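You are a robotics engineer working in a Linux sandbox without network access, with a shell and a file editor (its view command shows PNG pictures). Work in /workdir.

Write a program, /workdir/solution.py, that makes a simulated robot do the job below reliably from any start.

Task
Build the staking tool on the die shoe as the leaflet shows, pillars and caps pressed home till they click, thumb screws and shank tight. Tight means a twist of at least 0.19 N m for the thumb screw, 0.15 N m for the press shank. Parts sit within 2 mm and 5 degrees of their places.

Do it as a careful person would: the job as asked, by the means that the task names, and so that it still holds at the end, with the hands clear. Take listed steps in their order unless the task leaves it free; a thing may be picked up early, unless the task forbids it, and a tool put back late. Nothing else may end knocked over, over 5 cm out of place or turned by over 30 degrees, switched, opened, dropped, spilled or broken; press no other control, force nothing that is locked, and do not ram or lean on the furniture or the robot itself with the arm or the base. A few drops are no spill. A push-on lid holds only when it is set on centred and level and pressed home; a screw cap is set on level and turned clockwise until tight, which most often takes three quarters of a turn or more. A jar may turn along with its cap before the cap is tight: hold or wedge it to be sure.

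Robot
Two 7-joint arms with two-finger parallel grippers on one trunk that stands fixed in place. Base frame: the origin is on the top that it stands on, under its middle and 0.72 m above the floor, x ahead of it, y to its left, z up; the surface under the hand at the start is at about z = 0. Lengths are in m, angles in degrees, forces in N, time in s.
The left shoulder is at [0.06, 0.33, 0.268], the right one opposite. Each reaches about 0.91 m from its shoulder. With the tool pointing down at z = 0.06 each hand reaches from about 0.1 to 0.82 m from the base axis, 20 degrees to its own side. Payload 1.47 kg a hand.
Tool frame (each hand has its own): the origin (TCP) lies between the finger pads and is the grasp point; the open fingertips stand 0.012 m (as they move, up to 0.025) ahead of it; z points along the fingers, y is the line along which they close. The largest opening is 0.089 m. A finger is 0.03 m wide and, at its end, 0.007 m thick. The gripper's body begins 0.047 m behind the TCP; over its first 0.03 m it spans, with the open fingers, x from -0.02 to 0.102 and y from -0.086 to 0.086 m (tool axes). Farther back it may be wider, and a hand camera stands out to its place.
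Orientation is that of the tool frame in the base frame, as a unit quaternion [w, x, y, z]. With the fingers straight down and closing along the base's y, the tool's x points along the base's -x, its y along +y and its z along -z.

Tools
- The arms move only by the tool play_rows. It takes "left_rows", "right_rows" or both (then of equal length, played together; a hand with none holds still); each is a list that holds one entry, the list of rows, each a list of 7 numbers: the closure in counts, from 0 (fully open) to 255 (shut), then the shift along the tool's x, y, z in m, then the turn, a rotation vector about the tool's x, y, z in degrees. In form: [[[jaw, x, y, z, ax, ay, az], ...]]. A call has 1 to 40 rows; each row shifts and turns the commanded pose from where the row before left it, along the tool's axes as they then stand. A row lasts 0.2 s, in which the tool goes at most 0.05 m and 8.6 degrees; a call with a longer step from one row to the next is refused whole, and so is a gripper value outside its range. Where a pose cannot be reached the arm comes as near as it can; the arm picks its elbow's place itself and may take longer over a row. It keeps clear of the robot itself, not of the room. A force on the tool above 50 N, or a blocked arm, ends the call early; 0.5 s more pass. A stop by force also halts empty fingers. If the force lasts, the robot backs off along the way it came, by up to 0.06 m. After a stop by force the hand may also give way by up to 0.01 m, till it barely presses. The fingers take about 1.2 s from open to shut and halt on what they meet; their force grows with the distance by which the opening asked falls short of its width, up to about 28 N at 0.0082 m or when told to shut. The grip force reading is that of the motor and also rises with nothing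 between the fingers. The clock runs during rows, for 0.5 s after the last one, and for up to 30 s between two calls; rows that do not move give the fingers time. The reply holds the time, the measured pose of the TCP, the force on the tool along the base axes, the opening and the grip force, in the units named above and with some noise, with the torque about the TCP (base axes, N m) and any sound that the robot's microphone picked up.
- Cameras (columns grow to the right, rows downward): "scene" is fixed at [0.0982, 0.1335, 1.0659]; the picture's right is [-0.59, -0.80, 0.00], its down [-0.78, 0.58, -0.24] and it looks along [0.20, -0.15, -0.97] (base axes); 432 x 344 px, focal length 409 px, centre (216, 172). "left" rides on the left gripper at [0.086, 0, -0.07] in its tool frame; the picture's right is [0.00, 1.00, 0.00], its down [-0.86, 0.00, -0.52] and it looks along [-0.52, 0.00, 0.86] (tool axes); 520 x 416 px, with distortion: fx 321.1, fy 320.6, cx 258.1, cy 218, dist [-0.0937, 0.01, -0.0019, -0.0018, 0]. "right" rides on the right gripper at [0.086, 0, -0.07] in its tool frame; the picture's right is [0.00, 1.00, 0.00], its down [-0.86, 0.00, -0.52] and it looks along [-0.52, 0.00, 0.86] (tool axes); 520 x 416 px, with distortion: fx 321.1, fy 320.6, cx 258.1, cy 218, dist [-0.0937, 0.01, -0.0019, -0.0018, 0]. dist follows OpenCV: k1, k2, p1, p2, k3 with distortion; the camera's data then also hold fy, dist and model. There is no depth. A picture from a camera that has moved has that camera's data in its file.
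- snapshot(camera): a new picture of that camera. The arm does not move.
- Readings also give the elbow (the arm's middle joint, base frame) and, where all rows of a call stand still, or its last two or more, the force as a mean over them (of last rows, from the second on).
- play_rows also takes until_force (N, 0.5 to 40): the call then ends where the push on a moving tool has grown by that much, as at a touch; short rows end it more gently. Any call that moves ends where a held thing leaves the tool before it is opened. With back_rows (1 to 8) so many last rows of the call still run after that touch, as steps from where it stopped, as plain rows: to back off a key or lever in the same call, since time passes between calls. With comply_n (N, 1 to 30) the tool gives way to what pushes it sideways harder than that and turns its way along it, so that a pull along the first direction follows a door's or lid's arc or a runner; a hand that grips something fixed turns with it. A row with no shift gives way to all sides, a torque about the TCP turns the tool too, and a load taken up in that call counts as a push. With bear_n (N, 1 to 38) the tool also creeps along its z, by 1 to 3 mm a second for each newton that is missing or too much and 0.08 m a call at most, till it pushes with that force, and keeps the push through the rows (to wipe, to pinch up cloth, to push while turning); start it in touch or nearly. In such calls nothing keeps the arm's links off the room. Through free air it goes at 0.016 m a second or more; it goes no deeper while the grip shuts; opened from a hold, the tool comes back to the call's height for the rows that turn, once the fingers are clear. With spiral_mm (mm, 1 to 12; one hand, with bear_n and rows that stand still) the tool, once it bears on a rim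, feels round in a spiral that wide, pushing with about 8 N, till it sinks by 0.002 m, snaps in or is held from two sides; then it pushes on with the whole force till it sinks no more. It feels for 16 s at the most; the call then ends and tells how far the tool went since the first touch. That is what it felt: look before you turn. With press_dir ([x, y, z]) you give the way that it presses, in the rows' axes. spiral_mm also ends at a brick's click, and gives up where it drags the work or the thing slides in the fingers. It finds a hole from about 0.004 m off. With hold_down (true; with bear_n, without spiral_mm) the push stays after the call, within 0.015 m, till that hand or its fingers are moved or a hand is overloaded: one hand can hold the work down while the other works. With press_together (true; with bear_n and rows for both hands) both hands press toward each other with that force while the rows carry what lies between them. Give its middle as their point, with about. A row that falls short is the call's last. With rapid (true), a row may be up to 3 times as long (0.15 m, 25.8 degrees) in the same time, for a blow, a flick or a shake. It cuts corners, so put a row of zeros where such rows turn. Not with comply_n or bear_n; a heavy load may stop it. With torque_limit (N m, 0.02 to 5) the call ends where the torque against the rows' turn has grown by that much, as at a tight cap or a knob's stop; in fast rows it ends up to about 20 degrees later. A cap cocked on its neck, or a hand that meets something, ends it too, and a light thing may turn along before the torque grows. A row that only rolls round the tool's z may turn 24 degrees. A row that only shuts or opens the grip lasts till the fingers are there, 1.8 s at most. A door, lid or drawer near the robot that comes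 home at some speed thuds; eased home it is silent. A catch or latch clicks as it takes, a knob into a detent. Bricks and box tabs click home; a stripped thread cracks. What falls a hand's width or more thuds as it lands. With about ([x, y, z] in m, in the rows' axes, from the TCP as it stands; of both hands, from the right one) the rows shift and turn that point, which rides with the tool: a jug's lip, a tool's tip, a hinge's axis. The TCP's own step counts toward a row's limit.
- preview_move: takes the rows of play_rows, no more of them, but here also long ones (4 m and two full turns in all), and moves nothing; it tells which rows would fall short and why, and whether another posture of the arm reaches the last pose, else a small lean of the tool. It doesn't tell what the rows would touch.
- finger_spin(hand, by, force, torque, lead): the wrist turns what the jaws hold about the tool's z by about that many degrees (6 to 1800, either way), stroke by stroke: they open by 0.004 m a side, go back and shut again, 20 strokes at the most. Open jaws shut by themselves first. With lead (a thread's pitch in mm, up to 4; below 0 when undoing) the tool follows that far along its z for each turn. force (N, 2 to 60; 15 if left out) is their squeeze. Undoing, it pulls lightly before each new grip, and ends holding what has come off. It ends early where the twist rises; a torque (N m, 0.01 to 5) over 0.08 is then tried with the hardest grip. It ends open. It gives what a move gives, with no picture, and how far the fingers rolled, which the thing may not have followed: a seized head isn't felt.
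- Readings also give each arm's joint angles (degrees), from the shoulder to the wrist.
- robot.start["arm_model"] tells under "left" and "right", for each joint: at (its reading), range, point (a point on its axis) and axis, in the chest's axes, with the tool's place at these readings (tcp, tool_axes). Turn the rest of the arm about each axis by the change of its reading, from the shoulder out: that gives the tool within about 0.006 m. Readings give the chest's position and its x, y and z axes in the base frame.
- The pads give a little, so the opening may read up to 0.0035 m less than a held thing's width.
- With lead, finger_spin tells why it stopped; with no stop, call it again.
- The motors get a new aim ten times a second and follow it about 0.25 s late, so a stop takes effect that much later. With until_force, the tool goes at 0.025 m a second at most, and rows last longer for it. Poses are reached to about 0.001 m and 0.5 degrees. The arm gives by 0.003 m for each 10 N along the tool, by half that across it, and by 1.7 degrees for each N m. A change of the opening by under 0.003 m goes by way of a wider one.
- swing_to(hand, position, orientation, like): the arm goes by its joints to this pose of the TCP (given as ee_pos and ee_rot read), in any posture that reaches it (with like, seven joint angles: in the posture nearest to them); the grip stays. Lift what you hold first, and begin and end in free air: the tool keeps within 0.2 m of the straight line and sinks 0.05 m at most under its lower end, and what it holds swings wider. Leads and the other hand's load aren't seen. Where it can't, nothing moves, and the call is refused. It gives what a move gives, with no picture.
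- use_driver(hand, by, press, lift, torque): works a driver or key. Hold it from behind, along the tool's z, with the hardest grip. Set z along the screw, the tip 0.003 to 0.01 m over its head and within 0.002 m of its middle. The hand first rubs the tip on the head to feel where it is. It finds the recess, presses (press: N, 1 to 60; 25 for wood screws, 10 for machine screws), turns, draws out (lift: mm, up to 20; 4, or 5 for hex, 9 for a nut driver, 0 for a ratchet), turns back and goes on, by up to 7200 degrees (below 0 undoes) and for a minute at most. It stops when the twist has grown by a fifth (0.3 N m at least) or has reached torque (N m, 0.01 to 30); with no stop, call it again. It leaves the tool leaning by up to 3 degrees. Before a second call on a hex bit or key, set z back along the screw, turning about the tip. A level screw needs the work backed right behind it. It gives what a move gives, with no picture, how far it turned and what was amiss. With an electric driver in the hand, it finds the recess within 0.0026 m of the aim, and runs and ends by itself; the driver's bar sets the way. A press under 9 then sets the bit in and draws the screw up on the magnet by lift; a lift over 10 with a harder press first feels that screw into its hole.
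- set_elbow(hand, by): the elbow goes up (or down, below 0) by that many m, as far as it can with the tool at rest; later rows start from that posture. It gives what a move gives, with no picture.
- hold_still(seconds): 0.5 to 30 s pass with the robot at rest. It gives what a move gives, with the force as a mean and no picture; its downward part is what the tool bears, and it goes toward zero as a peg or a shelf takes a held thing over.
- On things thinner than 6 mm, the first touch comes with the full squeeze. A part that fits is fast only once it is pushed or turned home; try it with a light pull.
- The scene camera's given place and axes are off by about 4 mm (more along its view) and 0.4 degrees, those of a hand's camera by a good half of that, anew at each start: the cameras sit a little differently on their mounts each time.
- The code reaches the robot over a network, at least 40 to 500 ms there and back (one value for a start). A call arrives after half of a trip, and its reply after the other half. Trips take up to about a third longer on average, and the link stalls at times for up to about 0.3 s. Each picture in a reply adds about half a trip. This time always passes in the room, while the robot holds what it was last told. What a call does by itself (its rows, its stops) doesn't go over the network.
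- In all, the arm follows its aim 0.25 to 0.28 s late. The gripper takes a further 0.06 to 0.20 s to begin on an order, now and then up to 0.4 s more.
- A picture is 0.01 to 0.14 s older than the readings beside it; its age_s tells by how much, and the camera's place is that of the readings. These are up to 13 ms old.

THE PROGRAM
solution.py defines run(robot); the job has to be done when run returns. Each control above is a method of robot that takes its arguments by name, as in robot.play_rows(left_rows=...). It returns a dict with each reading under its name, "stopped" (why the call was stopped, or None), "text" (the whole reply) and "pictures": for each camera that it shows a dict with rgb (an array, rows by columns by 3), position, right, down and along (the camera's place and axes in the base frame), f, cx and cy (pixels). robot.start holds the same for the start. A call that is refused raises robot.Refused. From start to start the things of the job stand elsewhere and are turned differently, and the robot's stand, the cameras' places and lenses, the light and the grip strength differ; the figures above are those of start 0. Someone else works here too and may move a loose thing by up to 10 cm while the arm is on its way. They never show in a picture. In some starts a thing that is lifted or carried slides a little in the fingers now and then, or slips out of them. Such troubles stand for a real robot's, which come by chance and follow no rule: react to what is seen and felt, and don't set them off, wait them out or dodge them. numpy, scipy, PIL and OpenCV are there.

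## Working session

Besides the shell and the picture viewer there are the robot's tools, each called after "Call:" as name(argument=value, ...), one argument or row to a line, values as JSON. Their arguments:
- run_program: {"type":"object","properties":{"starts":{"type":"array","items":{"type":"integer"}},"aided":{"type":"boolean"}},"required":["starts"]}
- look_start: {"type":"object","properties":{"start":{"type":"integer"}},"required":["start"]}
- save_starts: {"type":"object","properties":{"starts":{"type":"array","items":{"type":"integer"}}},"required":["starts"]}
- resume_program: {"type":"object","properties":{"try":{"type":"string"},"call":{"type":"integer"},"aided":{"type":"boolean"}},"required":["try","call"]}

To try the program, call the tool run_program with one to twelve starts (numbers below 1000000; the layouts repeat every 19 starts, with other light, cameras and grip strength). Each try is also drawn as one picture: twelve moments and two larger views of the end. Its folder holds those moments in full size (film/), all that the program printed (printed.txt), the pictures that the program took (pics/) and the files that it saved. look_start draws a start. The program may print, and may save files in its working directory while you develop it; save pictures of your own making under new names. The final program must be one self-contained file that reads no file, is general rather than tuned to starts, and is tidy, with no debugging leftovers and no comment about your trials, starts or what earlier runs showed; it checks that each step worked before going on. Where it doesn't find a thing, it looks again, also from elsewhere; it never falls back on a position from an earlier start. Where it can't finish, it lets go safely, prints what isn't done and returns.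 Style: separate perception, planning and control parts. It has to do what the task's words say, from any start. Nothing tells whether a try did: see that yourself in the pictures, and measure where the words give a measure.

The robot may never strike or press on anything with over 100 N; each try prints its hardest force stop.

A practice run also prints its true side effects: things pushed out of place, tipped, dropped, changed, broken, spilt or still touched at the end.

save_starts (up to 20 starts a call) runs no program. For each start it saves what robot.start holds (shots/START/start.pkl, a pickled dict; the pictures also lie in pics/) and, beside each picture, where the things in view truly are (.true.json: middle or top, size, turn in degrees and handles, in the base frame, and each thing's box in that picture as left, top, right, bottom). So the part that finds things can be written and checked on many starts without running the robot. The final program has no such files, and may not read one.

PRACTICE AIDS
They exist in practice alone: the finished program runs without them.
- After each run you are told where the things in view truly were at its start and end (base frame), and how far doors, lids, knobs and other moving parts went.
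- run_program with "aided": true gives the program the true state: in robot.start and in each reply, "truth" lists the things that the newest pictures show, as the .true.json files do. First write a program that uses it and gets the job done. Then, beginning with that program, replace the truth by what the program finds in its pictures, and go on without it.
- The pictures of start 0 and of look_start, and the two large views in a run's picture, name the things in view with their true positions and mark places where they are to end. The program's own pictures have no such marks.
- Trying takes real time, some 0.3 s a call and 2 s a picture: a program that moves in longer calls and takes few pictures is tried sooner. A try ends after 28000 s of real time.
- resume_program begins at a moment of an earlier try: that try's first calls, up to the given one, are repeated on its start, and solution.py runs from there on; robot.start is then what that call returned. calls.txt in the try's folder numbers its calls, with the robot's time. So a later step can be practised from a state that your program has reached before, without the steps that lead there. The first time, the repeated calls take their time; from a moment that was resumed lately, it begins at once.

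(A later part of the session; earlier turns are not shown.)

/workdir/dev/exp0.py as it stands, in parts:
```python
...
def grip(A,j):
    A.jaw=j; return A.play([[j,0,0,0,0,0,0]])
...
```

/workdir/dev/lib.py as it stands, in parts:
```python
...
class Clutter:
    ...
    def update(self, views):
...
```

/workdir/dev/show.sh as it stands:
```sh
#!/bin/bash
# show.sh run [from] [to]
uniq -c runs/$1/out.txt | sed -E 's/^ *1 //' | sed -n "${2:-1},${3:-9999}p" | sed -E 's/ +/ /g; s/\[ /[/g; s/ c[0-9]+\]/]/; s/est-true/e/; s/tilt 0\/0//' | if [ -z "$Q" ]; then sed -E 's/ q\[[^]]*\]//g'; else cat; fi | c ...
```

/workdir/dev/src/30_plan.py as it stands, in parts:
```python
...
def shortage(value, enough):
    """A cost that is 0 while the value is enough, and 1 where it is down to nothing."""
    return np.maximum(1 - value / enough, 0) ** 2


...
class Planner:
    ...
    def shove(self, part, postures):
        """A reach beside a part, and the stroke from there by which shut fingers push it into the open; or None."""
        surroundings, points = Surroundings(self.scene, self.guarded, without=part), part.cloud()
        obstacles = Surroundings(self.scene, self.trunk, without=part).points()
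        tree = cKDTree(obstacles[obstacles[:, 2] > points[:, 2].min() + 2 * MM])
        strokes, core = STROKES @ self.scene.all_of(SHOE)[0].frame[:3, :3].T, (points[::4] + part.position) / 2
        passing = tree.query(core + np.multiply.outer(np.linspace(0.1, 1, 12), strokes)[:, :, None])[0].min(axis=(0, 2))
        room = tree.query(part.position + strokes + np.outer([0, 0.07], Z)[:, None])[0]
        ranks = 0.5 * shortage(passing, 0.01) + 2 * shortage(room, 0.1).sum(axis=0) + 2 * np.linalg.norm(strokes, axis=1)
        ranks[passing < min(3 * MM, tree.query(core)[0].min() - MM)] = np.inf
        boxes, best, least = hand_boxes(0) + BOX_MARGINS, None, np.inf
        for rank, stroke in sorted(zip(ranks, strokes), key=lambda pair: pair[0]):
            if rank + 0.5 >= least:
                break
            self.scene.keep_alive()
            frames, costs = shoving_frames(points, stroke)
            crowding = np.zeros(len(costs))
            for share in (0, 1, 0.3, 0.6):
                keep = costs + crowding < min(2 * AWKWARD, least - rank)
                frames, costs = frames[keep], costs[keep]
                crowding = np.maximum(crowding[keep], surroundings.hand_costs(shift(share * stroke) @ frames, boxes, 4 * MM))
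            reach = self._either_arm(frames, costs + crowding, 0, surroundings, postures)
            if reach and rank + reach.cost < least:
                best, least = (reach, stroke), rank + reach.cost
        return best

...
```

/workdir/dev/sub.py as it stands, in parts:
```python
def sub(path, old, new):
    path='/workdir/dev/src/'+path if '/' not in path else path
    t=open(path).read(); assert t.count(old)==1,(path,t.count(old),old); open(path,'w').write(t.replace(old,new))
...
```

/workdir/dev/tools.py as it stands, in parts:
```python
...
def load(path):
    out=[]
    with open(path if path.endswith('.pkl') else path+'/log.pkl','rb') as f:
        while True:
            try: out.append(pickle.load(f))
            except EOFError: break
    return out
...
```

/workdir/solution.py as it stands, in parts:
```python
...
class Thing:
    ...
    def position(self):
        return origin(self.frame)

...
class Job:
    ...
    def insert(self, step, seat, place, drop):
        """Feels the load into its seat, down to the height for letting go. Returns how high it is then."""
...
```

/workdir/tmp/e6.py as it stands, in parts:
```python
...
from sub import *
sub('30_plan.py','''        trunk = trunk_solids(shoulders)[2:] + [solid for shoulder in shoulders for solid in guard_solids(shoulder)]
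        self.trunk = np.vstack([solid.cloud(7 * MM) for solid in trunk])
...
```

```bash
cd /workdir; cat dev/src/00_head.py; sed -n 1,262p dev/src/10_shapes.py
```

```text
"""Builds the staking tool on the die shoe.

Perception fits models of the parts to the pictures of the two hand cameras. Planning picks
grasps, views and paths that keep the arms clear. Control carries them out under force guards.
The job runs through the leaflet's steps and checks each before the next.

Poses are 4x4 matrices in the base frame. Lengths are in metres and angles in degrees, but the
catalogue of shapes is written in millimetres.
"""
import contextlib
import functools
import itertools
import time
from collections import Counter, namedtuple
from dataclasses import dataclass

import cv2
import numpy as np
from scipy.spatial import ConvexHull, cKDTree
from scipy.spatial.transform import Rotation

cv2.setNumThreads(1)

# ==================================================================================================
# Geometry
# ==================================================================================================

MM = 0.001
X, Y, Z = np.eye(3)


def unit(vectors):
    return vectors / np.maximum(np.linalg.norm(vectors, axis=-1, keepdims=True), 1e-12)


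def pose(rotation=np.eye(3), position=np.zeros(3)):
    """The pose, or stack of poses, with this rotation and position."""
    rotation, position = np.asarray(rotation), np.asarray(position)
    result = np.zeros(np.broadcast_shapes(rotation.shape[:-2], position.shape[:-1]) + (4, 4))
    result[..., :3, :3], result[..., :3, 3], result[..., 3, 3] = rotation, position, 1
    return result


def turn(axis, degrees):
    return pose(Rotation.from_rotvec(np.multiply.outer(degrees, axis), degrees=True).as_matrix())


def shift(vector):
    return pose(position=vector)


def inverse(frame):
    return pose(frame[:3, :3].T, -frame[:3, :3].T @ frame[:3, 3])


def transform(frames, points):
    return points @ np.swapaxes(frames[..., :3, :3], -1, -2) + frames[..., None, :3, 3]


def origin(frames):
    return frames[..., :3, 3]


def nudge(frames, twists):
    """Shifts frames by twists[:3] and turns them about their origins by twists[3:] (radians)."""
    turns = Rotation.from_rotvec(twists[..., 3:].reshape(-1, 3)).as_matrix()
    turns = turns.reshape(twists.shape[:-1] + (3, 3))
    return pose(turns @ frames[..., :3, :3], origin(frames) + twists[..., :3])


def twist_between(start, end):
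    """The twist that nudges one frame onto another."""
    rotation = Rotation.from_matrix(end[:3, :3] @ start[:3, :3].T)
    return np.r_[origin(end) - origin(start), rotation.as_rotvec()]


def angle_between(a, b):
    return np.degrees(np.arccos(np.clip(unit(a) @ unit(b), -1, 1)))


def around(point, reach):
    """The square region of the table about a point, as its low and high corner."""
    return np.array([point[:2] - reach, point[:2] + reach])


def midpoints(length, spacing):
    """Evenly spread fractions of a length, about this far apart."""
    count = max(1, round(length / spacing))
    return (np.arange(count) + 0.5) / count


def box_corners(xs, ys, zs):
    return np.array(list(itertools.product(xs, ys, zs)), float)


def ring(radius, height, count=14):
    angles = np.linspace(0, 2 * np.pi, count, endpoint=False)
    return np.c_[radius * np.cos(angles), radius * np.sin(angles), np.full(count, height)]


# ==================================================================================================
# Perception: the shapes of the things
# ==================================================================================================

MAT, BLACK, STEEL, FLAT_STEEL, GOLD, YELLOW, RED, BLUE, WOOD, PAPER, MOTLEY, UNKNOWN = range(12)

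STEEL_WEIGHT = 77000

Skin = namedtuple("Skin", "points normals areas colours")
Edges = namedtuple("Edges", "points spans")


class Solid:
    """A convex body of one colour."""

    def __init__(self, corners, colour=MOTLEY):
        self.corners, self.colour = corners, colour
        self.planes = np.unique(ConvexHull(corners).equations.round(6), axis=0)

    def depth_of(self, points):
        """How far inside it each point lies."""
        return -(points @ self.planes[:, :3].T + self.planes[:, 3]).max(axis=1)

    def cloud(self, spacing):
        """Points on its surface, about this far apart."""
        low, high = self.corners.min(axis=0), self.corners.max(axis=0)
        steps = [np.linspace(a, b, 2 + int((b - a) / spacing)) for a, b in zip(low, high)]
        points = np.stack(np.meshgrid(*steps), axis=-1).reshape(-1, 3)
        heights = points @ self.planes[:, :3].T + self.planes[:, 3]
        points = points - heights.max(axis=1)[:, None] * self.planes[heights.argmax(axis=1), :3]
        return points[(np.abs(heights.max(axis=1)) < 0.6 * spacing) & (self.depth_of(points) > -MM)]


class Shape:
    """A rigid shape about its middle, with z up as it stands in the finished tool.

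    skin and edges are the samples by which pictures are judged, solids serve to draw it, and cloud to
    keep clear of it. flank is what a finger can press on along y, as rows of (x, z, half width).
    rests are the ways in which it can lie on a flat surface, and twins the turns that leave it alike.
    """

    outlined = True

    def __init__(self, name, solids, skin, edges, cloud, flank, volumes, rests, reversible):
        self.name, self.solids, self.cloud, self.flank, self.rests = name, solids, cloud, flank, rests
        self.twins = np.array([np.eye(4), turn(Z, 180)] + [turn(X, 180), turn(Y, 180)] * reversible)
        self.weight = STEEL_WEIGHT * volumes.sum()
        self.balance = np.average(flank[:, :2], axis=0, weights=volumes)
        self.skin = Skin(*(np.array(column) for column in zip(*skin)))
        self.edges = Edges(*(np.array(column) for column in zip(*edges)))
        self.colours = np.unique(self.skin.colours)
        hull = ConvexHull(np.vstack([solid.corners for solid in solids]).round(4))
        self.corners, self.mean_area = hull.points[hull.vertices], hull.area / 4
        self.size = np.ptp(self.corners, axis=0)
        self.radius = np.linalg.norm(self.corners, axis=1).max()

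    def staging_rests(self):
        """How to set it down: upright if its foot is broad enough, or tipped onto its side about its y axis."""
        foot = self.corners[self.corners[:, 2] < self.corners[:, 2].min() + 0.1 * MM]
        return [np.eye(4)] * bool(np.ptp(foot[:, 0]) > 4 * MM) + [rest for rest in self.rests if abs(rest[2, 0]) > 0.9][:1]

    def depth_below(self, frames):
        """How far the shape's lowest point lies under its middle."""
        return -(frames[..., 2, :3] @ self.corners.T).min(axis=-1)


class Turned(Shape):
    """A body of revolution, from its profile: (radius, height, colour of the next stretch).

    Its samples are laid out for an eye on the +x side; it is spun so as to face each camera.
    """

    SIGHT_STEP = 5

    def __init__(self, name, profile, rests, reversible=False):
        outline = np.array([corner[:2] for corner in profile], float) * MM
        outline[:, 1] -= outline[:, 1].max() / 2
        spacing = np.sqrt(outline[:, 0].max() * np.ptp(outline[:, 1])) / 4.5
        solids, skin, edges, cloud, flank = [], [], [], [], []
        for (r0, z0), (r1, z1), (_, _, tint) in zip(outline, outline[1:], profile):
            length = np.hypot(r1 - r0, z1 - z0)
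            outward, upward = (z1 - z0) / length, (r0 - r1) / length
            step = spacing if abs(outward) > 0.5 else min(spacing, max(r0, r1) / 2.5)
            for part in midpoints(length, step):
                r, z = r0 + part * (r1 - r0), z0 + part * (z1 - z0)
                spokes = ring(1, 0, max(8, round(2 * np.pi * r / step)))
                area = 2 * np.pi * r * length / len(midpoints(length, step)) / len(spokes)
                skin += [(r * spoke + z * Z, outward * spoke + upward * Z, area, tint)
                         for spoke in spokes if outward * spoke[0] > -0.1 or abs(upward) > 0.3]
            for part in np.linspace(0, 1, 2 + int(length / (4 * MM))):
                r = r0 + part * (r1 - r0)
                cloud.append(ring(r, z0 + part * (z1 - z0), 4 + int(r / MM)))
            if z1 > z0:
                solids.append(Solid(np.vstack([ring(r0, z0), ring(r1, z1)]), tint))
                flank += [(0, z0 + part * (z1 - z0), r0 + part * (r1 - r0)) for part in midpoints(z1 - z0, MM)]
            if z1 - z0 > 3 * MM:
                parts = midpoints(length, spacing * 0.8)
                edges += [((0, side * (r0 + part * (r1 - r0)), z0 + part * (z1 - z0)),
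                           np.array([0, side * (r1 - r0), z1 - z0]) / len(parts))
                          for part in parts for side in (-1, 1)]
        for r, z in np.unique(outline[outline[:, 0] > 0], axis=0):
            spokes = ring(1, 0, 16)
            edges += [(r * spoke + z * Z, np.cross(Z, spoke) * r * np.pi / 8) for spoke in spokes]
        flank = np.array(flank)
        super().__init__(name, solids, skin, edges, np.vstack(cloud), flank, np.pi * flank[:, 2] ** 2 * MM,
                         [turn(Y, tilt) for tilt in rests], reversible)
        self.skin_sights = self._sights(outline, self.skin.points)
        self.edge_sights = self._sights(outline, self.edges.points)

    def _sights(self, outline, points):
        """For each point and each bearing in the xz plane: does the body leave the view free?"""
        cell, middle = 0.1 * MM, 1000
        body = np.zeros((2 * middle, middle), np.uint8)
        cv2.fillPoly(body, [np.round(outline / cell + [0, middle]).astype(np.int32)], 1)
        body = cv2.erode(body, np.ones((7, 7), np.uint8))
        bearings = np.radians(np.arange(-180, 181, self.SIGHT_STEP))
        ways = np.c_[np.cos(bearings), 0 * bearings, np.sin(bearings)]
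        free = np.ones((len(points), len(ways)), bool)
        for distance in np.geomspace(1 * MM, 50 * MM, 24):
            probes = (points[:, None] + distance * ways) / cell
            free &= body[(probes[..., 2] + middle).astype(int),
                         np.hypot(probes[..., 0], probes[..., 1]).astype(int)] == 0
        return free

    def yaws(self, rest):
        """The turns about the vertical in which to look for it."""
        return np.arange(0, 360, 360 if abs(rest[2, 2]) > 0.99 else 18)

    def face(self, frames, eye):
        """The frames to use for this eye, and which skin and edge samples it can see in them."""
        local = np.einsum("nji,nj->ni", frames[:, :3, :3], eye - origin(frames))
        aside = np.hypot(local[:, 0], local[:, 1])

        def seen(points, sights):
            bearing = np.degrees(np.arctan2(local[:, 2:] - points[:, 2], aside[:, None] - points[:, 0]))
            return sights[np.arange(len(points)), ((bearing + 180) / self.SIGHT_STEP + 0.5).astype(int)]

        spun = frames @ turn(Z, np.degrees(np.arctan2(local[:, 1], local[:, 0])))
        return spun, seen(self.skin.points, self.skin_sights), seen(self.edges.points, self.edge_sights)


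class Block(Shape):
    """A cuboid with round marks, (x, y, diameter, colour), on its top and bottom faces."""

    fineness = 4

    def __init__(self, name, size, colour, rests, top=(), bottom=(), prop=(), reversible=False):
        half = np.array(size) * MM / 2
        spacing = np.sqrt(half[0] * half[1]) / self.fineness
        solids = [Solid(np.vstack([box_corners(*np.outer(half, [-1, 1])), *np.multiply(prop, MM)]), colour)]
        skin, edges, borders = [], [], []
        for a, side in itertools.product(range(3), (-1, 1)):
            b, c = (a + 1) % 3, (a + 2) % 3
            normal, across, along = side * np.eye(3)[a], np.eye(3)[b], np.eye(3)[c]
            marks = {1: top, -1: bottom}[side] if a == 2 else ()
            points = self._grid(half, normal, b, c, spacing)
            skin += [(point, normal, 4 * half[b] * half[c] / len(points), colour) for point in points
                     if all(np.hypot(*(point[:2] / MM - mark[:2])) > mark[2] / 2 + 1 for mark in marks)]
            parts = midpoints(2 * half[c], spacing * 0.7)
            for brink, part in itertools.product((-across, across), parts):
                edges.append(((normal + brink + (2 * part - 1) * along) * half, 2 * half * along / len(parts)))
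                borders.append((normal, brink))
            for number, (x, y, diameter, tint) in enumerate(marks):
                centre, r = np.array([x * MM, y * MM, side * half[2]]), diameter * MM / 2
                proud = side * (number + 1) * 0.02 * MM
                solids.append(Solid(centre + np.vstack([ring(r, 0), ring(r, proud)]), tint))
                if tint not in (colour, MOTLEY):
                    skin += [(centre + spot, normal, np.pi * r * r / 2, tint) for spot in ring(r * 0.83 if r > 5 * MM else r / 3, 0, 6)]
                for spoke in ring(1, 0, 12):
                    edges.append((centre + r * spoke, np.cross(Z, spoke) * r * np.pi / 6))
                    borders.append((normal, normal))
        flank = self._grid(half, Y, 0, 2, min(2 * MM, half[2] / 3))[:, [0, 2, 1]]
        super().__init__(name, solids, skin, edges, solids[0].cloud(max(4 * MM, spacing / 5)), flank,
                         np.full(len(flank), 8 * half.prod() / len(flank)), rests, reversible)
        self.borders = np.array(borders)

    @staticmethod
    def _grid(half, normal, b, c, spacing):
        steps = [midpoints(2 * half[k], spacing) for k in (b, c)]
        points = np.tile(normal, (len(steps[0]) * len(steps[1]), 1))
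        points[:, [b, c]] = 2 * np.array(list(itertools.product(*steps))) - 1
        return points * half

    def yaws(self, rest):
        return np.arange(0, 180, 7.5)

    def face(self, frames, eye):
        local = np.einsum("nji,nj->ni", frames[:, :3, :3], eye - origin(frames))
        rays = local[:, None] - self.edges.points
        facing = np.einsum("nek,ejk->nej", rays, self.borders).max(axis=2) > 0
        return frames, np.ones((len(frames), len(self.skin.points)), bool), facing


class Easel(Block):
    """A board that leans back on a prop and faces the robot. It is told by its colour and the mat at its foot."""

    outlined, fineness = False, 12

    def __init__(self, name, width, length, lean, footprint):
        rest = turn(X, lean)
        foot, back, up = -length / 2 * Y, rest[1, :3], rest[2, :3]
        super().__init__(name, (width, length, 2), PAPER, [rest],
                         prop=[foot + footprint * back + side * width / 2 * X for side in (-1, 1)])
        apron = [((foot - ahead * back + along * width * X) * MM, up, self.mean_area / 240, MAT)
                 for ahead in (3, 7, 12, 18) for along in midpoints(16, 1) - 0.5]
        self.skin = Skin(*(np.concatenate([own, extra]) for own, extra in zip(self.skin, zip(*apron))))

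    def yaws(self, rest):
        return np.arange(-110, -69, 10)


def holes(diameter, colour, *spots):
    return [(x, y, diameter, colour) for x, y in spots]


def pair(offset):
    return (-offset, 0), (offset, 0)


FLAT = [np.eye(4)]
ANY_FACE = [np.eye(4), turn(X, 180), turn(X, 90), turn(Y, 90)]

DOWEL = Turned("dowel pin", [(0, 0, STEEL), (3, 0, STEEL), (4, 1.5, STEEL), (4, 28.5, STEEL),
                             (3, 30, STEEL), (0, 30, STEEL)], (0, 90), reversible=True)
POST = Turned("stop post", [(0, 0, STEEL), (5.9, 0, STEEL), (5.9, 43.5, YELLOW), (6.9, 43.5, YELLOW),
                            (6.9, 57.4, YELLOW), (6.3, 58, YELLOW), (0, 58, YELLOW)], (0, 88, 180))
PILLAR = Turned("guide pillar", [(0, 0, STEEL), (6, 0, STEEL), (7.8, 4, STEEL), (7.8, 88, STEEL),
                                 (6, 92, STEEL), (0, 92, STEEL)], (0, 90), reversible=True)
SPRING = Turned("die spring", [(8.5, 0, BLUE), (12.7, 0, BLUE), (12.7, 48, BLUE), (8.5, 48, BLUE),
                               (8.5, 0, BLUE)], (0, 90), reversible=True)
PUNCH = Turned("staking punch", [(0, 0, STEEL), (1.5, 0, STEEL), (2.9, 4, STEEL), (2.9, 36, BLACK),
                                 (5, 36, BLACK), (5, 44, BLACK), (0, 44, BLACK)], (0, 86, 180))
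SCREW = Turned("thumb screw", [(0, 0, STEEL), (2.8, 0, STEEL), (2.8, 21, GOLD), (6, 21, GOLD), (6, 29.5, GOLD),
                               (11.6, 29.5, GOLD), (11.6, 39, GOLD), (0, 39, GOLD)], (0, 72, 90, 180))
SHANK = Turned("press shank", [(0, 0, STEEL), (5, 0, STEEL), (5, 7, STEEL), (12.5, 7, STEEL),
                               (12.5, 11, STEEL), (10, 11, STEEL), (10, 37, STEEL), (11.6, 37, STEEL),
                               (11.6, 55, STEEL), (0, 55, STEEL)], (0, 90, 180))
CAP = Turned("pillar cap", [(0, 11, BLACK), (8, 11, BLACK), (8, 0, BLACK), (12, 0, BLACK),
                            (12, 13, BLACK), (10, 15, BLACK), (0, 15, BLACK)], (0, 90, 180))

ANVIL_HOLES = holes(8.4, BLACK, *pair(23))
ANVIL = Block("anvil block", (68, 40, 16), BLACK, ANY_FACE,
              top=ANVIL_HOLES + holes(7.6, STEEL, *pair(7)), bottom=ANVIL_HOLES)
PLATE_HOLES = holes(24, GOLD, *pair(72)) + holes(16.6, MOTLEY, *pair(72)) + holes(6.4, MOTLEY, *pair(33), *pair(7))
PLATE = Block("punch plate", (176, 44, 12), FLAT_STEEL, FLAT, top=PLATE_HOLES, bottom=PLATE_HOLES, reversible=True)
BACKING_HOLES = holes(7, MOTLEY, *pair(33))
BACKING = Block("backing plate", (96, 44, 16), RED, ANY_FACE,
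                top=BACKING_HOLES + holes(10.5, MOTLEY, (0, 0)),
                bottom=BACKING_HOLES + holes(12, MOTLEY, *pair(9)))

SHOE = Block("die shoe", (190, 90, 20), FLAT_STEEL, FLAT,
             top=holes(12, MOTLEY, *pair(23)) + holes(16, MOTLEY, *pair(47)) + holes(20, MOTLEY, *pair(72))
             + holes(11, MOTLEY, *itertools.product((-85, 85), (-35, 35))))
RACK = Block("rack", (225, 160, 20), WOOD, [np.eye(4), turn(Z, 180)],
             top=holes(16.6, MOTLEY, (-85, 55), (-35, 55)) + holes(12.6, MOTLEY, (20, 55), (70, 55))
             + holes(8.6, MOTLEY, (-85, 0), (-42, 0)) + holes(10.6, MOTLEY, (85, 0))
             + holes(6.6, MOTLEY, (0, 0), (42, 0), (20, -55), (80, -55))
             + holes(7, MOTLEY, *itertools.product((-105, 105), (-73, 73))))
LEAFLET = Easel("leaflet", width=420, length=303, lean=61, footprint=193)
```

```bash
cd /workdir; cat > tmp/e7.py <<'E'
import sys; sys.path.insert(0,'dev')
from sub import *
sub('30_plan.py','''        ranks = 0.5 * shortage(passing, 0.01) + 2 * shortage(room, 0.1).sum(axis=0) + 2 * np.linalg.norm(strokes, axis=1)
''','''        ranks = (0.5 * shortage(passing, 0.01) + 2 * shortage(room, 0.1).sum(axis=0) + 2 * np.linalg.norm(strokes, axis=1)
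                 + 6 * shortage(part.position[0] + strokes[:, 0], 0.2))
''')
E
python tmp/e7.py; for r in 029_start{2,5,19,20} ; do echo "== $r"; Q=1 W=150 dev/show.sh $r | grep -E "Trouble|No view|REFUSED|OUT OF" | cut -c1-150; done; python dev/build.py solution.py dev/hook.py; cp solution.py tmp/solution_031.py
```

```text
== 029_start2
Trouble with the staking punch: the hand met something on its way down
Trouble with the staking punch: it doesn't go in
Trouble with the staking punch: it doesn't go in
== 029_start5
Trouble with the anvil block: stopped (right hand): the held thing left the tool; the commanded pose is now the measured one
== 029_start19
Trouble with the staking punch: stopped (left hand): the held thing left the tool; the commanded pose is now the measured one
Trouble with the staking punch: it doesn't go in
Trouble with the staking punch: stopped (right hand): the held thing left the tool; the commanded pose is now the measured one
Trouble with the pillar cap: stopped in row 7 (left hand): the held thing left the tool; the commanded pose is now the measured one
No view from there: stopped (left hand): the held thing left the tool; the commanded pose is now the measured one
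== 029_start20
Trouble with the staking punch: there is no clear way
```

Call:
run_program(
  starts=[22,23,26,27,28,29,31,37],
  aided=true,
)

```text
start 22: the program ran to its end; ended at 2345 s after 968 calls; force stops 0; side effects: none; picture: runs/031_start22/film.png
truly, at the start (base frame, m): anvil block middle [0.346, 0.173, 0.008], turned -40.0 degrees; punch plate middle [0.409, -0.177, 0.006], turned -91.0 degrees; backing plate middle [0.096, 0.083, 0.008], turned -35.0 degrees; dowel pin middle [0.132, 0.252, 0.015], turned 155.0 degrees; stop post middle [0.143, 0.164, 0.029], turned 161.0 degrees; die spring middle [0.369, -0.016, 0.024], turned -161.0 degrees; staking punch middle [0.396, 0.479, 0.004], turned 91.0 degrees; dowel pin middle [0.381, 0.451, 0.015], turned -106.0 degrees; stop post middle [0.391, 0.385, 0.029], turned -49.0 degrees; die spring middle [0.259, -0.219, 0.024], turned -144.0 degrees; staking punch middle [0.471, 0.519, 0.004], turned -120.0 degrees; guide pillar middle [0.323, 0.485, 0.05], turned -90.0 degrees; thumb screw middle [0.387, 0.344, 0.02], turned -87.0 degrees; pillar cap middle [0.36, -0.306, 0.008], turned 16.0 degrees; guide pillar middle [0.323, 0.435, 0.05], turned -90.0 degrees; pillar cap middle [0.307, -0.03, 0.008], turned -150.0 degrees
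truly, at the end (base frame, m): anvil block middle [0.218, 0.15, 0.028], turned -90.0 degrees; punch plate middle [0.218, 0.15, 0.074], turned -90.0 degrees; backing plate middle [0.218, 0.15, 0.088], turned -90.0 degrees; die spring middle [0.218, 0.078, 0.044], turned -112.0 degrees; die spring middle [0.218, 0.223, 0.044], turned 125.0 degrees; thumb screw middle [0.218, 0.183, 0.094], turned -101.0 degrees; pillar cap middle [0.218, 0.222, 0.094], turned -56.0 degrees; thumb screw middle [0.218, 0.117, 0.094], turned 131.0 degrees; pillar cap middle [0.218, 0.078, 0.094], turned -111.0 degrees; press shank middle [0.218, 0.15, 0.117], turned -128.0 degrees
left 0 troubles 0

start 23: the program ran to its end; ended at 2483 s after 1015 calls; force stops 0; side effects: none; picture: runs/031_start23/film.png
truly, at the start (base frame, m): punch plate middle [0.365, -0.086, 0.006], turned -169.0 degrees; backing plate middle [0.197, -0.308, 0.008], turned -178.0 degrees; stop post middle [0.405, 0.275, 0.029], turned 150.0 degrees; die spring middle [0.232, -0.064, 0.024], turned -82.0 degrees; staking punch middle [0.442, 0.294, 0.004], turned 83.0 degrees; dowel pin middle [0.233, 0.257, 0.015], turned -112.0 degrees; stop post middle [0.419, 0.187, 0.029], turned -132.0 degrees; die spring middle [0.43, 0.111, 0.024], turned -9.0 degrees; staking punch middle [0.358, 0.19, 0.004], turned 80.0 degrees; guide pillar middle [0.373, 0.435, 0.05], turned -90.0 degrees; thumb screw middle [0.208, 0.308, 0.02], turned 123.0 degrees; pillar cap middle [0.288, -0.314, 0.008], turned -125.0 degrees; guide pillar middle [0.373, 0.385, 0.05], turned -90.0 degrees; pillar cap middle [0.246, -0.162, 0.008], turned 20.0 degrees; press shank middle [0.352, 0.151, 0.012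], turned -84.0 degrees; leaflet middle [0.579, 0.119, 0.133], turned -90.0 degrees
truly, at the end (base frame, m): punch plate middle [0.268, 0.1, 0.074], turned -90.0 degrees; backing plate middle [0.268, 0.1, 0.088], turned 90.0 degrees; die spring middle [0.269, 0.172, 0.044], turned -24.0 degrees; thumb screw middle [0.268, 0.133, 0.094], turned 119.0 degrees; pillar cap middle [0.268, 0.172, 0.094], turned 75.0 degrees; thumb screw middle [0.268, 0.067, 0.094], turned -122.0 degrees; pillar cap middle [0.268, 0.028, 0.094], turned -6.0 degrees; press shank middle [0.268, 0.1, 0.117], turned -101.0 degrees
left 0 troubles 1

start 26: the program ran to its end; ended at 2480 s after 1077 calls; force stops 0; side effects: none; picture: runs/031_start26/film.png
truly, at the start (base frame, m): anvil block middle [0.214, -0.01, 0.008], turned 112.0 degrees; punch plate middle [0.339, -0.355, 0.006], turned 60.0 degrees; backing plate middle [0.387, -0.159, 0.008], turned 29.0 degrees; dowel pin middle [0.461, 0.441, 0.015], turned -166.0 degrees; stop post middle [0.46, 0.049, 0.029], turned 18.0 degrees; die spring middle [0.474, -0.15, 0.024], turned -19.0 degrees; staking punch middle [0.552, 0.358, 0.004], turned -144.0 degrees; dowel pin middle [0.501, 0.085, 0.015], turned -62.0 degrees; stop post middle [0.237, 0.108, 0.029], turned 138.0 degrees; die spring middle [0.296, -0.151, 0.024], turned 53.0 degrees; staking punch middle [0.507, 0.299, 0.004], turned 112.0 degrees; guide pillar middle [0.423, 0.385, 0.05], turned -90.0 degrees; thumb screw middle [0.508, 0.439, 0.02], turned -137.0 degrees; pillar cap middle [0.581, -0.199, 0.008], turned 174.0 degrees; guide pillar middle [0.423, 0.335, 0.05], turned -90.0 degrees; thumb screw middle [0.243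, 0.28, 0.02], turned 89.0 degrees
truly, at the end (base frame, m): anvil block middle [0.317, 0.05, 0.028], turned 90.0 degrees; punch plate middle [0.318, 0.05, 0.074], turned -90.0 degrees; backing plate middle [0.318, 0.05, 0.088], turned 90.0 degrees; die spring middle [0.318, 0.122, 0.044], turned 23.0 degrees; die spring middle [0.318, -0.022, 0.044], turned 20.0 degrees; thumb screw middle [0.318, 0.083, 0.094], turned -169.0 degrees; guide pillar middle [0.318, -0.022, 0.05], turned -149.0 degrees; thumb screw middle [0.318, 0.017, 0.094], turned 72.0 degrees; pillar cap middle [0.318, -0.022, 0.094], turned 2.0 degrees; press shank middle [0.318, 0.05, 0.117], turned -119.0 degrees
left 0 troubles 6

start 27: the program ran to its end; ended at 2523 s after 953 calls; force stops 0; side effects: none; picture: runs/031_start27/film.png
truly, at the start (base frame, m): anvil block middle [0.172, -0.264, 0.008], turned -46.0 degrees; punch plate middle [0.382, -0.219, 0.006], turned 69.0 degrees; dowel pin middle [0.523, 0.133, 0.015], turned -123.0 degrees; stop post middle [0.093, -0.058, 0.029], turned 154.0 degrees; die spring middle [0.274, -0.386, 0.024], turned 161.0 degrees; staking punch middle [0.426, -0.075, 0.004], turned 159.0 degrees; dowel pin middle [0.433, 0.149, 0.015], turned -166.0 degrees; stop post middle [0.115, 0.107, 0.029], turned 5.0 degrees; die spring middle [0.37, -0.461, 0.024], turned 173.0 degrees; staking punch middle [0.346, -0.078, 0.004], turned 53.0 degrees; guide pillar middle [0.373, 0.235, 0.05], turned -90.0 degrees; thumb screw middle [0.333, 0.271, 0.02], turned 86.0 degrees; pillar cap middle [0.183, -0.189, 0.008], turned -174.0 degrees; guide pillar middle [0.373, 0.185, 0.05], turned -90.0 degrees; thumb screw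 middle [0.156, -0.027, 0.02], turned -157.0 degrees; press shank middle [0.438, -0.207, 0.028], turned -167.0 degrees
truly, at the end (base frame, m): anvil block middle [0.269, -0.1, 0.028], turned 90.0 degrees; punch plate middle [0.268, -0.1, 0.074], turned 90.0 degrees; backing plate middle [0.268, -0.1, 0.088], turned 90.0 degrees; thumb screw middle [0.268, -0.067, 0.094], turned 38.0 degrees; pillar cap middle [0.268, -0.172, 0.094], turned 114.0 degrees; thumb screw middle [0.268, -0.133, 0.094], turned -170.0 degrees; pillar cap middle [0.268, -0.028, 0.094], turned -61.0 degrees; press shank middle [0.268, -0.1, 0.117], turned -168.0 degrees; narrow yellow plug middle [0.239, -0.815, 0.004], turned 0.0 degrees
left 0 troubles 2

start 28: the program ran to its end; ended at 1948 s after 846 calls; force stops 0; side effects: none; picture: runs/031_start28/film.png
truly, at the start (base frame, m): anvil block middle [0.188, -0.113, 0.008], turned -1.0 degrees; punch plate middle [0.442, -0.339, 0.006], turned -91.0 degrees; dowel pin middle [0.455, 0.229, 0.015], turned 12.0 degrees; stop post middle [0.195, 0.207, 0.029], turned -168.0 degrees; die spring middle [0.173, -0.315, 0.024], turned -99.0 degrees; staking punch middle [0.468, 0.013, 0.004], turned 172.0 degrees; dowel pin middle [0.279, 0.117, 0.015], turned 156.0 degrees; stop post middle [0.189, -0.04, 0.029], turned -72.0 degrees; die spring middle [0.317, -0.394, 0.024], turned 56.0 degrees; staking punch middle [0.401, 0.063, 0.004], turned -17.0 degrees; guide pillar middle [0.423, 0.285, 0.05], turned -90.0 degrees; thumb screw middle [0.406, -0.107, 0.02], turned -165.0 degrees; pillar cap middle [0.358, -0.456, 0.008], turned 70.0 degrees; guide pillar middle [0.423, 0.235, 0.05], turned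 -90.0 degrees; thumb screw middle [0.237, 0.049, 0.02], turned -19.0 degrees; pillar cap middle [0.53, -0.291, 0.008], turned -85.0 degrees
truly, at the end (base frame, m): anvil block middle [0.318, -0.05, 0.028], turned -90.0 degrees; punch plate middle [0.318, -0.05, 0.074], turned 90.0 degrees; backing plate middle [0.318, -0.049, 0.088], turned 90.0 degrees; die spring middle [0.318, 0.023, 0.044], turned 161.0 degrees; guide pillar middle [0.318, 0.022, 0.05], turned -123.0 degrees; thumb screw middle [0.318, -0.083, 0.094], turned 178.0 degrees; pillar cap middle [0.318, 0.022, 0.094], turned 33.0 degrees; guide pillar middle [0.318, -0.122, 0.05], turned -136.0 degrees; thumb screw middle [0.318, -0.017, 0.094], turned -56.0 degrees; pillar cap middle [0.318, -0.122, 0.094], turned 1.0 degrees; press shank middle [0.318, -0.049, 0.117], turned 54.0 degrees
left 0 troubles 0

start 29: the program ran to its end; ended at 2212 s after 968 calls; force stops 0; side effects: none; picture: runs/031_start29/film.png
truly, at the start (base frame, m): anvil block middle [0.536, -0.293, 0.008], turned -5.0 degrees; punch plate middle [0.416, -0.2, 0.006], turned 104.0 degrees; backing plate middle [0.281, -0.377, 0.008], turned 40.0 degrees; dowel pin middle [0.407, -0.009, 0.015], turned 81.0 degrees; stop post middle [0.566, 0.333, 0.029], turned -120.0 degrees; die spring middle [0.38, -0.047, 0.024], turned 36.0 degrees; staking punch middle [0.385, 0.458, 0.004], turned 60.0 degrees; stop post middle [0.085, 0.205, 0.029], turned 12.0 degrees; die spring middle [0.083, -0.223, 0.024], turned -45.0 degrees; staking punch middle [0.46, 0.298, 0.004], turned 118.0 degrees; guide pillar middle [0.373, 0.335, 0.05], turned -90.0 degrees; thumb screw middle [0.211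, 0.102, 0.02], turned 178.0 degrees; pillar cap middle [0.351, 0.104, 0.008], turned -7.0 degrees; guide pillar middle [0.373, 0.285, 0.05], turned -90.0 degrees; thumb screw middle [0.118, 0.004, 0.02], turned 93.0 degrees; pillar cap middle [0.291, -0.2, 0.008], turned -11.0 degrees
truly, at the end (base frame, m): anvil block middle [0.267, 0.001, 0.028], turned 90.0 degrees; punch plate middle [0.268, -0.001, 0.074], turned 90.0 degrees; backing plate middle [0.268, 0.0, 0.088], turned -90.0 degrees; die spring middle [0.268, -0.073, 0.044], turned -12.0 degrees; die spring middle [0.268, 0.072, 0.044], turned -153.0 degrees; guide pillar middle [0.268, 0.072, 0.05], turned -102.0 degrees; thumb screw middle [0.268, 0.032, 0.094], turned 109.0 degrees; pillar cap middle [0.268, -0.072, 0.094], turned -162.0 degrees; thumb screw middle [0.268, -0.034, 0.094], turned -30.0 degrees; pillar cap middle [0.268, 0.072, 0.094], turned -28.0 degrees; press shank middle [0.268, 0.0, 0.117], turned 104.0 degrees
left 0 troubles 1

start 31: the program ran to its end; ended at 3016 s after 1177 calls; force stops 0; side effects: none; picture: runs/031_start31/film.png
truly, at the start (base frame, m): anvil block middle [0.099, 0.085, 0.008], turned 97.0 degrees; punch plate middle [0.429, -0.302, 0.006], turned 82.0 degrees; backing plate middle [0.286, -0.31, 0.008], turned -180.0 degrees; dowel pin middle [0.402, 0.15, 0.015], turned 170.0 degrees; stop post middle [0.363, 0.138, 0.029], turned 159.0 degrees; die spring middle [0.395, -0.157, 0.024], turned 154.0 degrees; staking punch middle [0.152, 0.182, 0.004], turned 103.0 degrees; dowel pin middle [0.409, 0.302, 0.015], turned 53.0 degrees; stop post middle [0.393, 0.09, 0.029], turned 53.0 degrees; die spring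 middle [0.306, -0.097, 0.024], turned -136.0 degrees; staking punch middle [0.153, 0.324, 0.004], turned 158.0 degrees; guide pillar middle [0.373, 0.435, 0.05], turned -90.0 degrees; thumb screw middle [0.205, 0.047, 0.02], turned 156.0 degrees; pillar cap middle [0.387, -0.075, 0.008], turned -29.0 degrees; guide pillar middle [0.373, 0.385, 0.05], turned -90.0 degrees; thumb screw middle [0.215, 0.181, 0.02], turned 62.0 degrees
truly, at the end (base frame, m): anvil block middle [0.268, 0.101, 0.028], turned 90.0 degrees; punch plate middle [0.268, 0.1, 0.074], turned 90.0 degrees; backing plate middle [0.268, 0.1, 0.088], turned 90.0 degrees; dowel pin middle [0.268, 0.077, 0.019], turned 165.0 degrees; stop post middle [0.268, 0.053, 0.033], turned 166.0 degrees; die spring middle [0.268, 0.172, 0.044], turned -148.0 degrees; die spring middle [0.268, 0.028, 0.044], turned -167.0 degrees; thumb screw middle [0.268, 0.067, 0.094], turned 176.0 degrees; pillar cap middle [0.268, 0.172, 0.095], turned 27.0 degrees; guide pillar middle [0.268, 0.028, 0.05], turned -131.0 degrees; thumb screw middle [0.268, 0.133, 0.094], turned 64.0 degrees; pillar cap middle [0.268, 0.028, 0.094], turned -114.0 degrees; press shank middle [0.268, 0.1, 0.117], turned -57.0 degrees
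left 0 troubles 5

start 37: the program ran to its end; ended at 2957 s after 1179 calls; force stops 0; side effects: none; picture: runs/031_start37/film.png
truly, at the start (base frame, m): anvil block middle [0.136, -0.144, 0.008], turned 129.0 degrees; punch plate middle [0.242, -0.142, 0.006], turned -80.0 degrees; backing plate middle [0.314, 0.036, 0.008], turned 78.0 degrees; dowel pin middle [0.354, 0.445, 0.015], turned -70.0 degrees; stop post middle [0.395, 0.073, 0.029], turned 48.0 degrees; die spring middle [0.466, -0.262, 0.024], turned 109.0 degrees; staking punch middle [0.333, 0.531, 0.004], turned -54.0 degrees; dowel pin middle [0.416, 0.468, 0.015], turned -149.0 degrees; stop post middle [0.385, 0.196, 0.029], turned 61.0 degrees; die spring middle [0.3, -0.329, 0.024], turned -136.0 degrees; staking punch middle [0.223, 0.223, 0.004], turned -51.0 degrees; guide pillar middle [0.323, 0.435, 0.05], turned -90.0 degrees; thumb screw middle [0.306, 0.223, 0.02], turned -130.0 degrees; pillar cap middle [0.118, 0.101, 0.008], turned 30.0 degrees; guide pillar middle [0.323, 0.385, 0.05], turned -90.0 degrees; thumb screw middle [0.341, 0.16, 0.02], turned 51.0 degrees
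truly, at the end (base frame, m): anvil block middle [0.219, 0.099, 0.028], turned 90.0 degrees; punch plate middle [0.218, 0.1, 0.074], turned -90.0 degrees; backing plate middle [0.218, 0.1, 0.088], turned 90.0 degrees; guide pillar middle [0.218, 0.172, 0.05], turned -63.0 degrees; thumb screw middle [0.218, 0.133, 0.094], turned 146.0 degrees; pillar cap middle [0.218, 0.028, 0.094], turned -40.0 degrees; guide pillar middle [0.218, 0.028, 0.05], turned -150.0 degrees; thumb screw middle [0.218, 0.067, 0.094], turned 34.0 degrees; pillar cap middle [0.218, 0.172, 0.094], turned 118.0 degrees; press shank middle [0.218, 0.1, 0.117], turned 85.0 degrees
left 0 troubles 1
```

```bash
cd /workdir; for r in 031_start{23,26,27,29,31,37} ; do echo "== $r"; Q=1 W=150 dev/show.sh $r | grep -n -E "Trouble|No view|REFUSED|OUT OF" | cut -c1-140; done; Q=1 W=160 dev/show.sh 029_start2 | grep -n -B14 "go in" | cut -c1-150 | head -50
```

```text
== 031_start23
133:Trouble with the staking punch: the fingers didn't close on it as expected
== 031_start26
110:Trouble with the die spring: stopped (right hand): the held thing left the tool; the commanded pose is now the measured one
198:Trouble with the thumb screw: stopped in row 5 (right hand): the held thing left the tool; the commanded pose is now the measured one
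225:Trouble with the thumb screw: stopped (left hand): the held thing left the tool; the commanded pose is now the measured one
233:Trouble with the thumb screw: the hand met something on its way down
250:Trouble with the thumb screw: stopped (left hand): the held thing left the tool; the commanded pose is now the measured one
262:Trouble with the thumb screw: stopped in row 8 (left hand): the held thing left the tool; the commanded pose is now the measured one
== 031_start27
76:Trouble with the stop post: stopped (right hand): the held thing left the tool; the commanded pose is now the measured one
152:Trouble with the staking punch: stopped (left hand): the held thing left the tool; the commanded pose is now the measured one
== 031_start29
173:Trouble with the thumb screw: it is no longer between the fingers
== 031_start31
13:Trouble with the thumb screw: it is no longer between the fingers
92:Trouble with the guide pillar: stopped in row 1 (left hand): the held thing left the tool; the commanded pose is now the measured one
100:Trouble with the guide pillar: stopped (left hand): the held thing left the tool; the commanded pose is now the measured one
203:Trouble with the staking punch: the fingers didn't close on it as expected
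204:No view from there: stopped in row 2 (right hand): the held thing left the tool; the commanded pose is now the measured one
212:Trouble with the staking punch: stopped (left hand): the held thing left the tool; the commanded pose is now the measured one
== 031_start37
187:Trouble with the backing plate: the hand met something on its way down
184-[613 1248s] track punch q0.60 d[0.1 -0.5 -0.4] r1.1 e [-3.1 0.2 -3.4] tilt 1/9
185-[616 1256s] push touched True short by 3.4 F[0.7 0.1 -0.3]
186-[618 1257s] track punch q0.61 d[0. -0. 0.1] r0.1 e [-2.9 0. -3. ] tilt 0/9
187-[621 1264s] push touched True short by 3.3 F[0.4 0.6 1.2]
188-[623 1265s] track punch q0.66 d[0. 0.2 0.3] r0.5 e [-2.3 -0.3 -3.7] tilt 1/9
189-[626 1272s] push touched True short by 3.5 F[0.1 0.2 0.4]
190-[628 1273s] track punch q0.63 d[-0.3 0.1 0.2] r1.0 e [-3.3 -0. -3. ] tilt 1/9
191-[631 1280s] push touched True short by 3.9 F[0.6 0.1 1.4]
192-[633 1281s] track punch q0.64 d[0.2 -0.1 -0.2] r0.6 e [-2.2 -0.8 -3.7] tilt 1/10
193-[636 1288s] push touched True short by 3.6 F[-0.6 0.2 -0.5]
194-[638 1289s] track punch q0.65 d[0. 0.1 -0. ] r0.2 e [-2.8 -0.2 -3.4] tilt 0/9
195-[641 1297s] push touched True short by 3.7 F[0. -0.1 1.6]
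196-[643 1298s] track punch q0.63 d[-0. -0.1 -0.3] r0.2 e [-2.2 -0. -4.2] tilt 0/9
197-[646 1306s] push touched True short by 3.3 F[0.1 0.7 0.3]
198:Trouble with the staking punch: it doesn't go in
--
225-[728 1446s] track punch q0.59 d[-0. 0.1 0.3] r0.3 e [-3.7 -0.7 -2.4] tilt 1/9
226-[731 1453s] push touched True short by 4.6 F[-0.6 -0.2 0.1]
227-[733 1454s] track punch q0.62 d[-0.1 -0.2 -0.2] r0.7 e [-3.7 0. -2. ] tilt 1/9
228-[736 1461s] push touched True short by 4.4 F[-0.3 0.1 1.2]
229-[738 1462s] track punch q0.62 d[0.4 0.1 -0.1] r1.2 e [-2.6 0.1 -3. ] tilt 1/9
230-[741 1469s] push touched True short by 4.2 F[0.2 -0.2 -0.1]
231-[743 1470s] track punch q0.63 d[0.1 0. 0.3] r0.3 e [-3.1 0.1 -2.8] tilt 0/8
232-[746 1476s] push touched True short by 4.5 F[-0.1 -0.3 0.3]
233-[748 1477s] track punch q0.66 d[0.1 -0.3 0.7] r0.5 e [-2.4 -0.9 -2.5] tilt 1/8
234-[751 1484s] push touched True short by 5.3 F[-0.1 -0.2 1.4]
235-[753 1485s] track punch q0.61 d[-0.3 0.2 -1.2] r0.9 e [-3.2 -0.1 -3.1] tilt 1/8
236-[756 1492s] push touched True short by 4.0 F[-0.4 0.6 0.5]
237-[758 1493s] track punch q0.62 d[-0.1 0.1 0.3] r0.5 e [-3.1 -0.3 -3.2] tilt 1/9
238-[761 1501s] push touched True short by 4.1 F[0.6 1. 1.1]
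239:Trouble with the staking punch: it doesn't go in
```

```bash
cd /workdir; Q=1 W=190 dev/show.sh 031_start37 | sed -n '183,196p' | cut -c1-190; Q=1 W=190 dev/show.sh 031_start26 | sed -n '220,268p' | grep -v -E "settle|track|transfer NONE" | cut -c1-170
```

```text
[740 1738s] relocate plate[315 35 8] t0 moved 0.3 e [0.6 -0.9 0.1] 
[740 1738s] transfer cost 26.0 grip c5.0 tip[-6.7 7.7] drop-0.0 | l c17.8 lean60 op48 q[21 18 0 149 91 59 -165] | l c3.0 lean60 op58 q[71 24 0 117 -16 97 168]
[740 1738s] transfer cost 23.7 grip c5.0 tip[-6.7 7.7] drop-0.0 | l c17.8 lean60 op48 q[21 18 0 149 91 59 -165] | l c0.7 lean60 op58 q[51 37 3 116 94 51 -147]
[740 1738s] transfer cost 22.5 grip c3.9 tip[-6.7 7.7] drop0.0 | l c17.8 lean60 op48 q[21 18 0 149 91 59 -165] | l c0.6 lean30 op58 q[77 25 -4 120 -56 23 -85]
Trouble with the backing plate: the hand met something on its way down
[760 1797s] settle plate m2.55 q1.11 d[-0. 0. -0.1] r0.2 e [0.9 -0.7 -0. ] 
[760 1797s] relocate plate[315 35 8] t0 moved 0.3 e [0.9 -0.7 0.1] 
[760 1797s] transfer cost 23.6 grip c5.0 tip[-7.7 9.4] drop0.0 | r c15.5 lean60 op48 q[64 66 -1 56 -13 116 166] | r c2.9 lean60 op58 q[65 -1 -4 154 137 37 -159]
[761 1812s] transfer cost 22.5 grip c4.5 tip[-10.8 7.6] drop-0.0 | r c15.6 lean60 op48 q[64 66 -1 58 -13 115 166] | r c2.2 lean60 op58 q[51 27 0 132 -21 80 171]
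[761 1812s] transfer cost 20.3 grip c4.2 tip[-7.7 9.4] drop0.0 | r c15.5 lean60 op48 q[64 66 -1 56 -13 116 166] | r c0.5 lean30 op58 q[29 1 0 147 0 62 0]
[762 1830s] shove l c0.5 lean15 op0 q[57 19 0 127 4 49 9] stroke [35.3 35.4 0. ]
[769 1857s] push touched False short by 0.0 F[-1.3 -0.3 1.1]
[777 1870s] settle plate m2.55 q1.09 d[-0. 0.1 -0.1] r0.2 e [0. -0.2 -0. ] 
[777 1870s] relocate plate[341 71 8] t0 moved 9.2 e [0. -0.2 0.1] 
[737 1449s] relocate screw[508 437 20] t0 moved 0.4 e [0.3 -1.6 -0.5] 
[737 1449s] transfer cost 1.0 grip c0.7 tip[0. 9.2] drop0.0 | l c0.0 lean0 op37 q[-13 15 0 130 0 35 -3] | l c0.2 lean0 op37 q[44 -13 0 148 0 45 -1]
[744 1465s] pick opening 24.2 of 23.2
Trouble with the thumb screw: stopped (left hand): the held thing left the tool; the commanded pose is now the measured one
[754 1482s] take_stock 3 views: screw[519 389 20] t180
[759 1496s] measure_backing off 0.2
[766 1506s] relocate screw[519 389 20] t180 moved 0.1 e [0.2 -1.1 -0.5] tilt 180/180
[767 1520s] transfer cost 24.3 grip c5.3 tip[4.1 -15.5] drop10.0 | l c18.1 lean75 op37 q[-39 33 1 132 88 74 -164] | l c0.9 lean33 op37 q[-24 11 1 145 98 20 48]
Trouble with the thumb screw: the hand met something on its way down
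[780 1549s] measure_backing off 0.5
[787 1560s] relocate screw[519 389 20] t180 moved 0.2 e [0.2 -1.3 -0.5] tilt 180/180
[788 1572s] transfer cost 27.8 grip c5.3 tip[4.1 -15.5] drop10.0 | l c21.6 lean75 op37 q[-39 31 1 135 93 73 -166] | l c0.9 lean33 op37 q[-24 11 1 145 98 20 48]
[790 1596s] shove l c0.7 lean15 op0 q[-7 30 0 110 7 55 19] stroke [-49.9 86.6 0. ]
[806 1642s] push touched False short by 0.0 F[-1. -0.6 0.9]
[815 1657s] measure_backing off 0.2
[820 1667s] relocate screw[473 455 20] t180 moved 20.5 e [-0.3 -1.9 -0.5] tilt 180/180
[820 1667s] transfer cost 9.9 grip c5.3 tip[5.4 2.7] drop10.0 | l c0.1 lean30 op37 q[-31 15 1 135 48 42 48] | l c4.5 lean78 op31 q[55 68 -2 66 -38 115 152]
[827 1696s] pick opening 5.6 of 5.6
Trouble with the thumb screw: stopped (left hand): the held thing left the tool; the commanded pose is now the measured one
[836 1712s] take_stock 3 views: screw[470 454 20] t180
[841 1724s] measure_backing off 0.4
[846 1734s] relocate screw[470 454 20] t180 moved 0.2 e [-0.2 -1.6 -0.5] tilt 180/180
[846 1734s] transfer cost 9.9 grip c5.3 tip[5.4 2.7] drop10.0 | l c0.1 lean30 op37 q[-32 16 1 134 46 44 47] | l c4.5 lean78 op31 q[55 68 -2 66 -38 115 152]
[853 1763s] pick opening 5.5 of 5.6
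[858 1771s] heard thud
Trouble with the thumb screw: stopped in row 8 (left hand): the held thing left the tool; the commanded pose is now the measured one
[867 1787s] take_stock 3 views: screw[440 99 9] t72
[871 1797s] measure_backing off 0.4
[875 1804s] relocate screw[439 99 9] t72 moved 0.4 e [-0.5 -1. -0.3] tilt 72/72
[875 1804s] transfer cost 3.9 grip c2.6 tip[-4.4 12.5] drop0.0 | l c0.2 lean27 op37 q[20 14 2 139 58 30 58] | l c1.0 lean45 op37 q[59 19 0 114 -21 88 158]
```

```bash
cd /workdir; export OMP_NUM_THREADS=1; cat > tmp/drops.py <<'E'
import sys,glob,re,pickle,numpy as np
np.set_printoptions(precision=0,suppress=True)
for d in sorted(sum((glob.glob('runs/%s_start*'%r) for r in sys.argv[1:]),[])):
    try: f=open(d+'/log.pkl','rb')
    except OSError: continue
    last={}; grip={}; shoe=None; i=0; picks=0; out=[]
    while True:
        try: n,k,r=pickle.load(f)
        except Exception: break
        last.update(r)
        if 'state' in r:
            shoe=next((fr[:3,3] for nm,fr,kind in r['state']['things'] if nm=='die shoe'),None)
        for s in ('left','right'):
            rows=k.get(s+'_rows')
            if n=='play_rows' and rows and len(rows[0])==1 and rows[0][0]==[255,0,0,0,0,0,0] and last[s+'_opening']>0.003: grip[s]=(last['time_s'],np.array(last[s+'_ee_pos']),last[s+'_opening'],i); picks+=1
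            if r.get('stopped') and 'left the tool' in r['stopped'] and s+' hand' in r['stopped'] and s in grip:
                t,p,w,j=grip.pop(s); q=np.array(last[s+'_ee_pos'])
                out.append('  w%2.0f +%2d calls %3.0fs moved %3.0f z%3.0f to shoe %s'%(w*1000,i-j,last['time_s']-t,np.linalg.norm(q-p)*1000,q[2]*1000,(q-shoe)[:2]*1000))
        i+=1
    if out: print(d[5:],picks,'picks'); print('\n'.join(out))
E
python tmp/drops.py 014 022 023 027 029 031
```

```text
014_start0 21 picks
  w44 + 2 calls   4s moved  20 z 49 to shoe [ -38. -299.]
014_start10 16 picks
  w16 + 1 calls   3s moved  19 z123 to shoe [104. 285.]
  w25 + 4 calls   8s moved 220 z190 to shoe [-19. -69.]
  w24 + 2 calls   5s moved 127 z181 to shoe [-57. 102.]
022_start7 22 picks
  w16 + 2 calls   4s moved  21 z125 to shoe [106. 284.]
  w11 + 2 calls   5s moved 141 z170 to shoe [133.  68.]
023_start15 22 picks
  w24 + 2 calls   5s moved 144 z209 to shoe [-124.  -94.]
027_start10 23 picks
  w26 + 5 calls   7s moved 169 z184 to shoe [  0. -72.]
  w26 + 3 calls   6s moved 105 z184 to shoe [ 31. -74.]
  w26 + 4 calls   9s moved 213 z188 to shoe [-69. -91.]
  w44 + 2 calls   6s moved 165 z199 to shoe [  12. -376.]
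029_start19 22 picks
  w11 + 3 calls   7s moved 164 z154 to shoe [20. 91.]
  w10 + 3 calls   6s moved 138 z167 to shoe [116.  30.]
  w24 + 2 calls   6s moved 181 z212 to shoe [-247. -144.]
029_start5 20 picks
  w40 + 3 calls   6s moved 270 z134 to shoe [ 130. -269.]
031_start26 25 picks
  w25 + 3 calls   6s moved 125 z184 to shoe [ 156. -202.]
  w24 + 2 calls   5s moved 128 z182 to shoe [-75. 230.]
  w24 + 3 calls   6s moved 126 z180 to shoe [189. 388.]
  w 6 + 3 calls   6s moved 111 z150 to shoe [146. 423.]
  w 6 + 6 calls  11s moved 399 z102 to shoe [122.  28.]
031_start27 20 picks
  w15 + 3 calls   6s moved  74 z144 to shoe [-153.  206.]
  w11 + 3 calls   6s moved 142 z171 to shoe [93.  8.]
031_start31 24 picks
  w16 + 2 calls   4s moved  20 z125 to shoe [108. 289.]
  w16 + 4 calls   8s moved 217 z203 to shoe [108.  90.]
  w11 +33 calls  71s moved 233 z119 to shoe [28.  7.]
  w 5 + 3 calls   6s moved 122 z160 to shoe [149.   5.]
```

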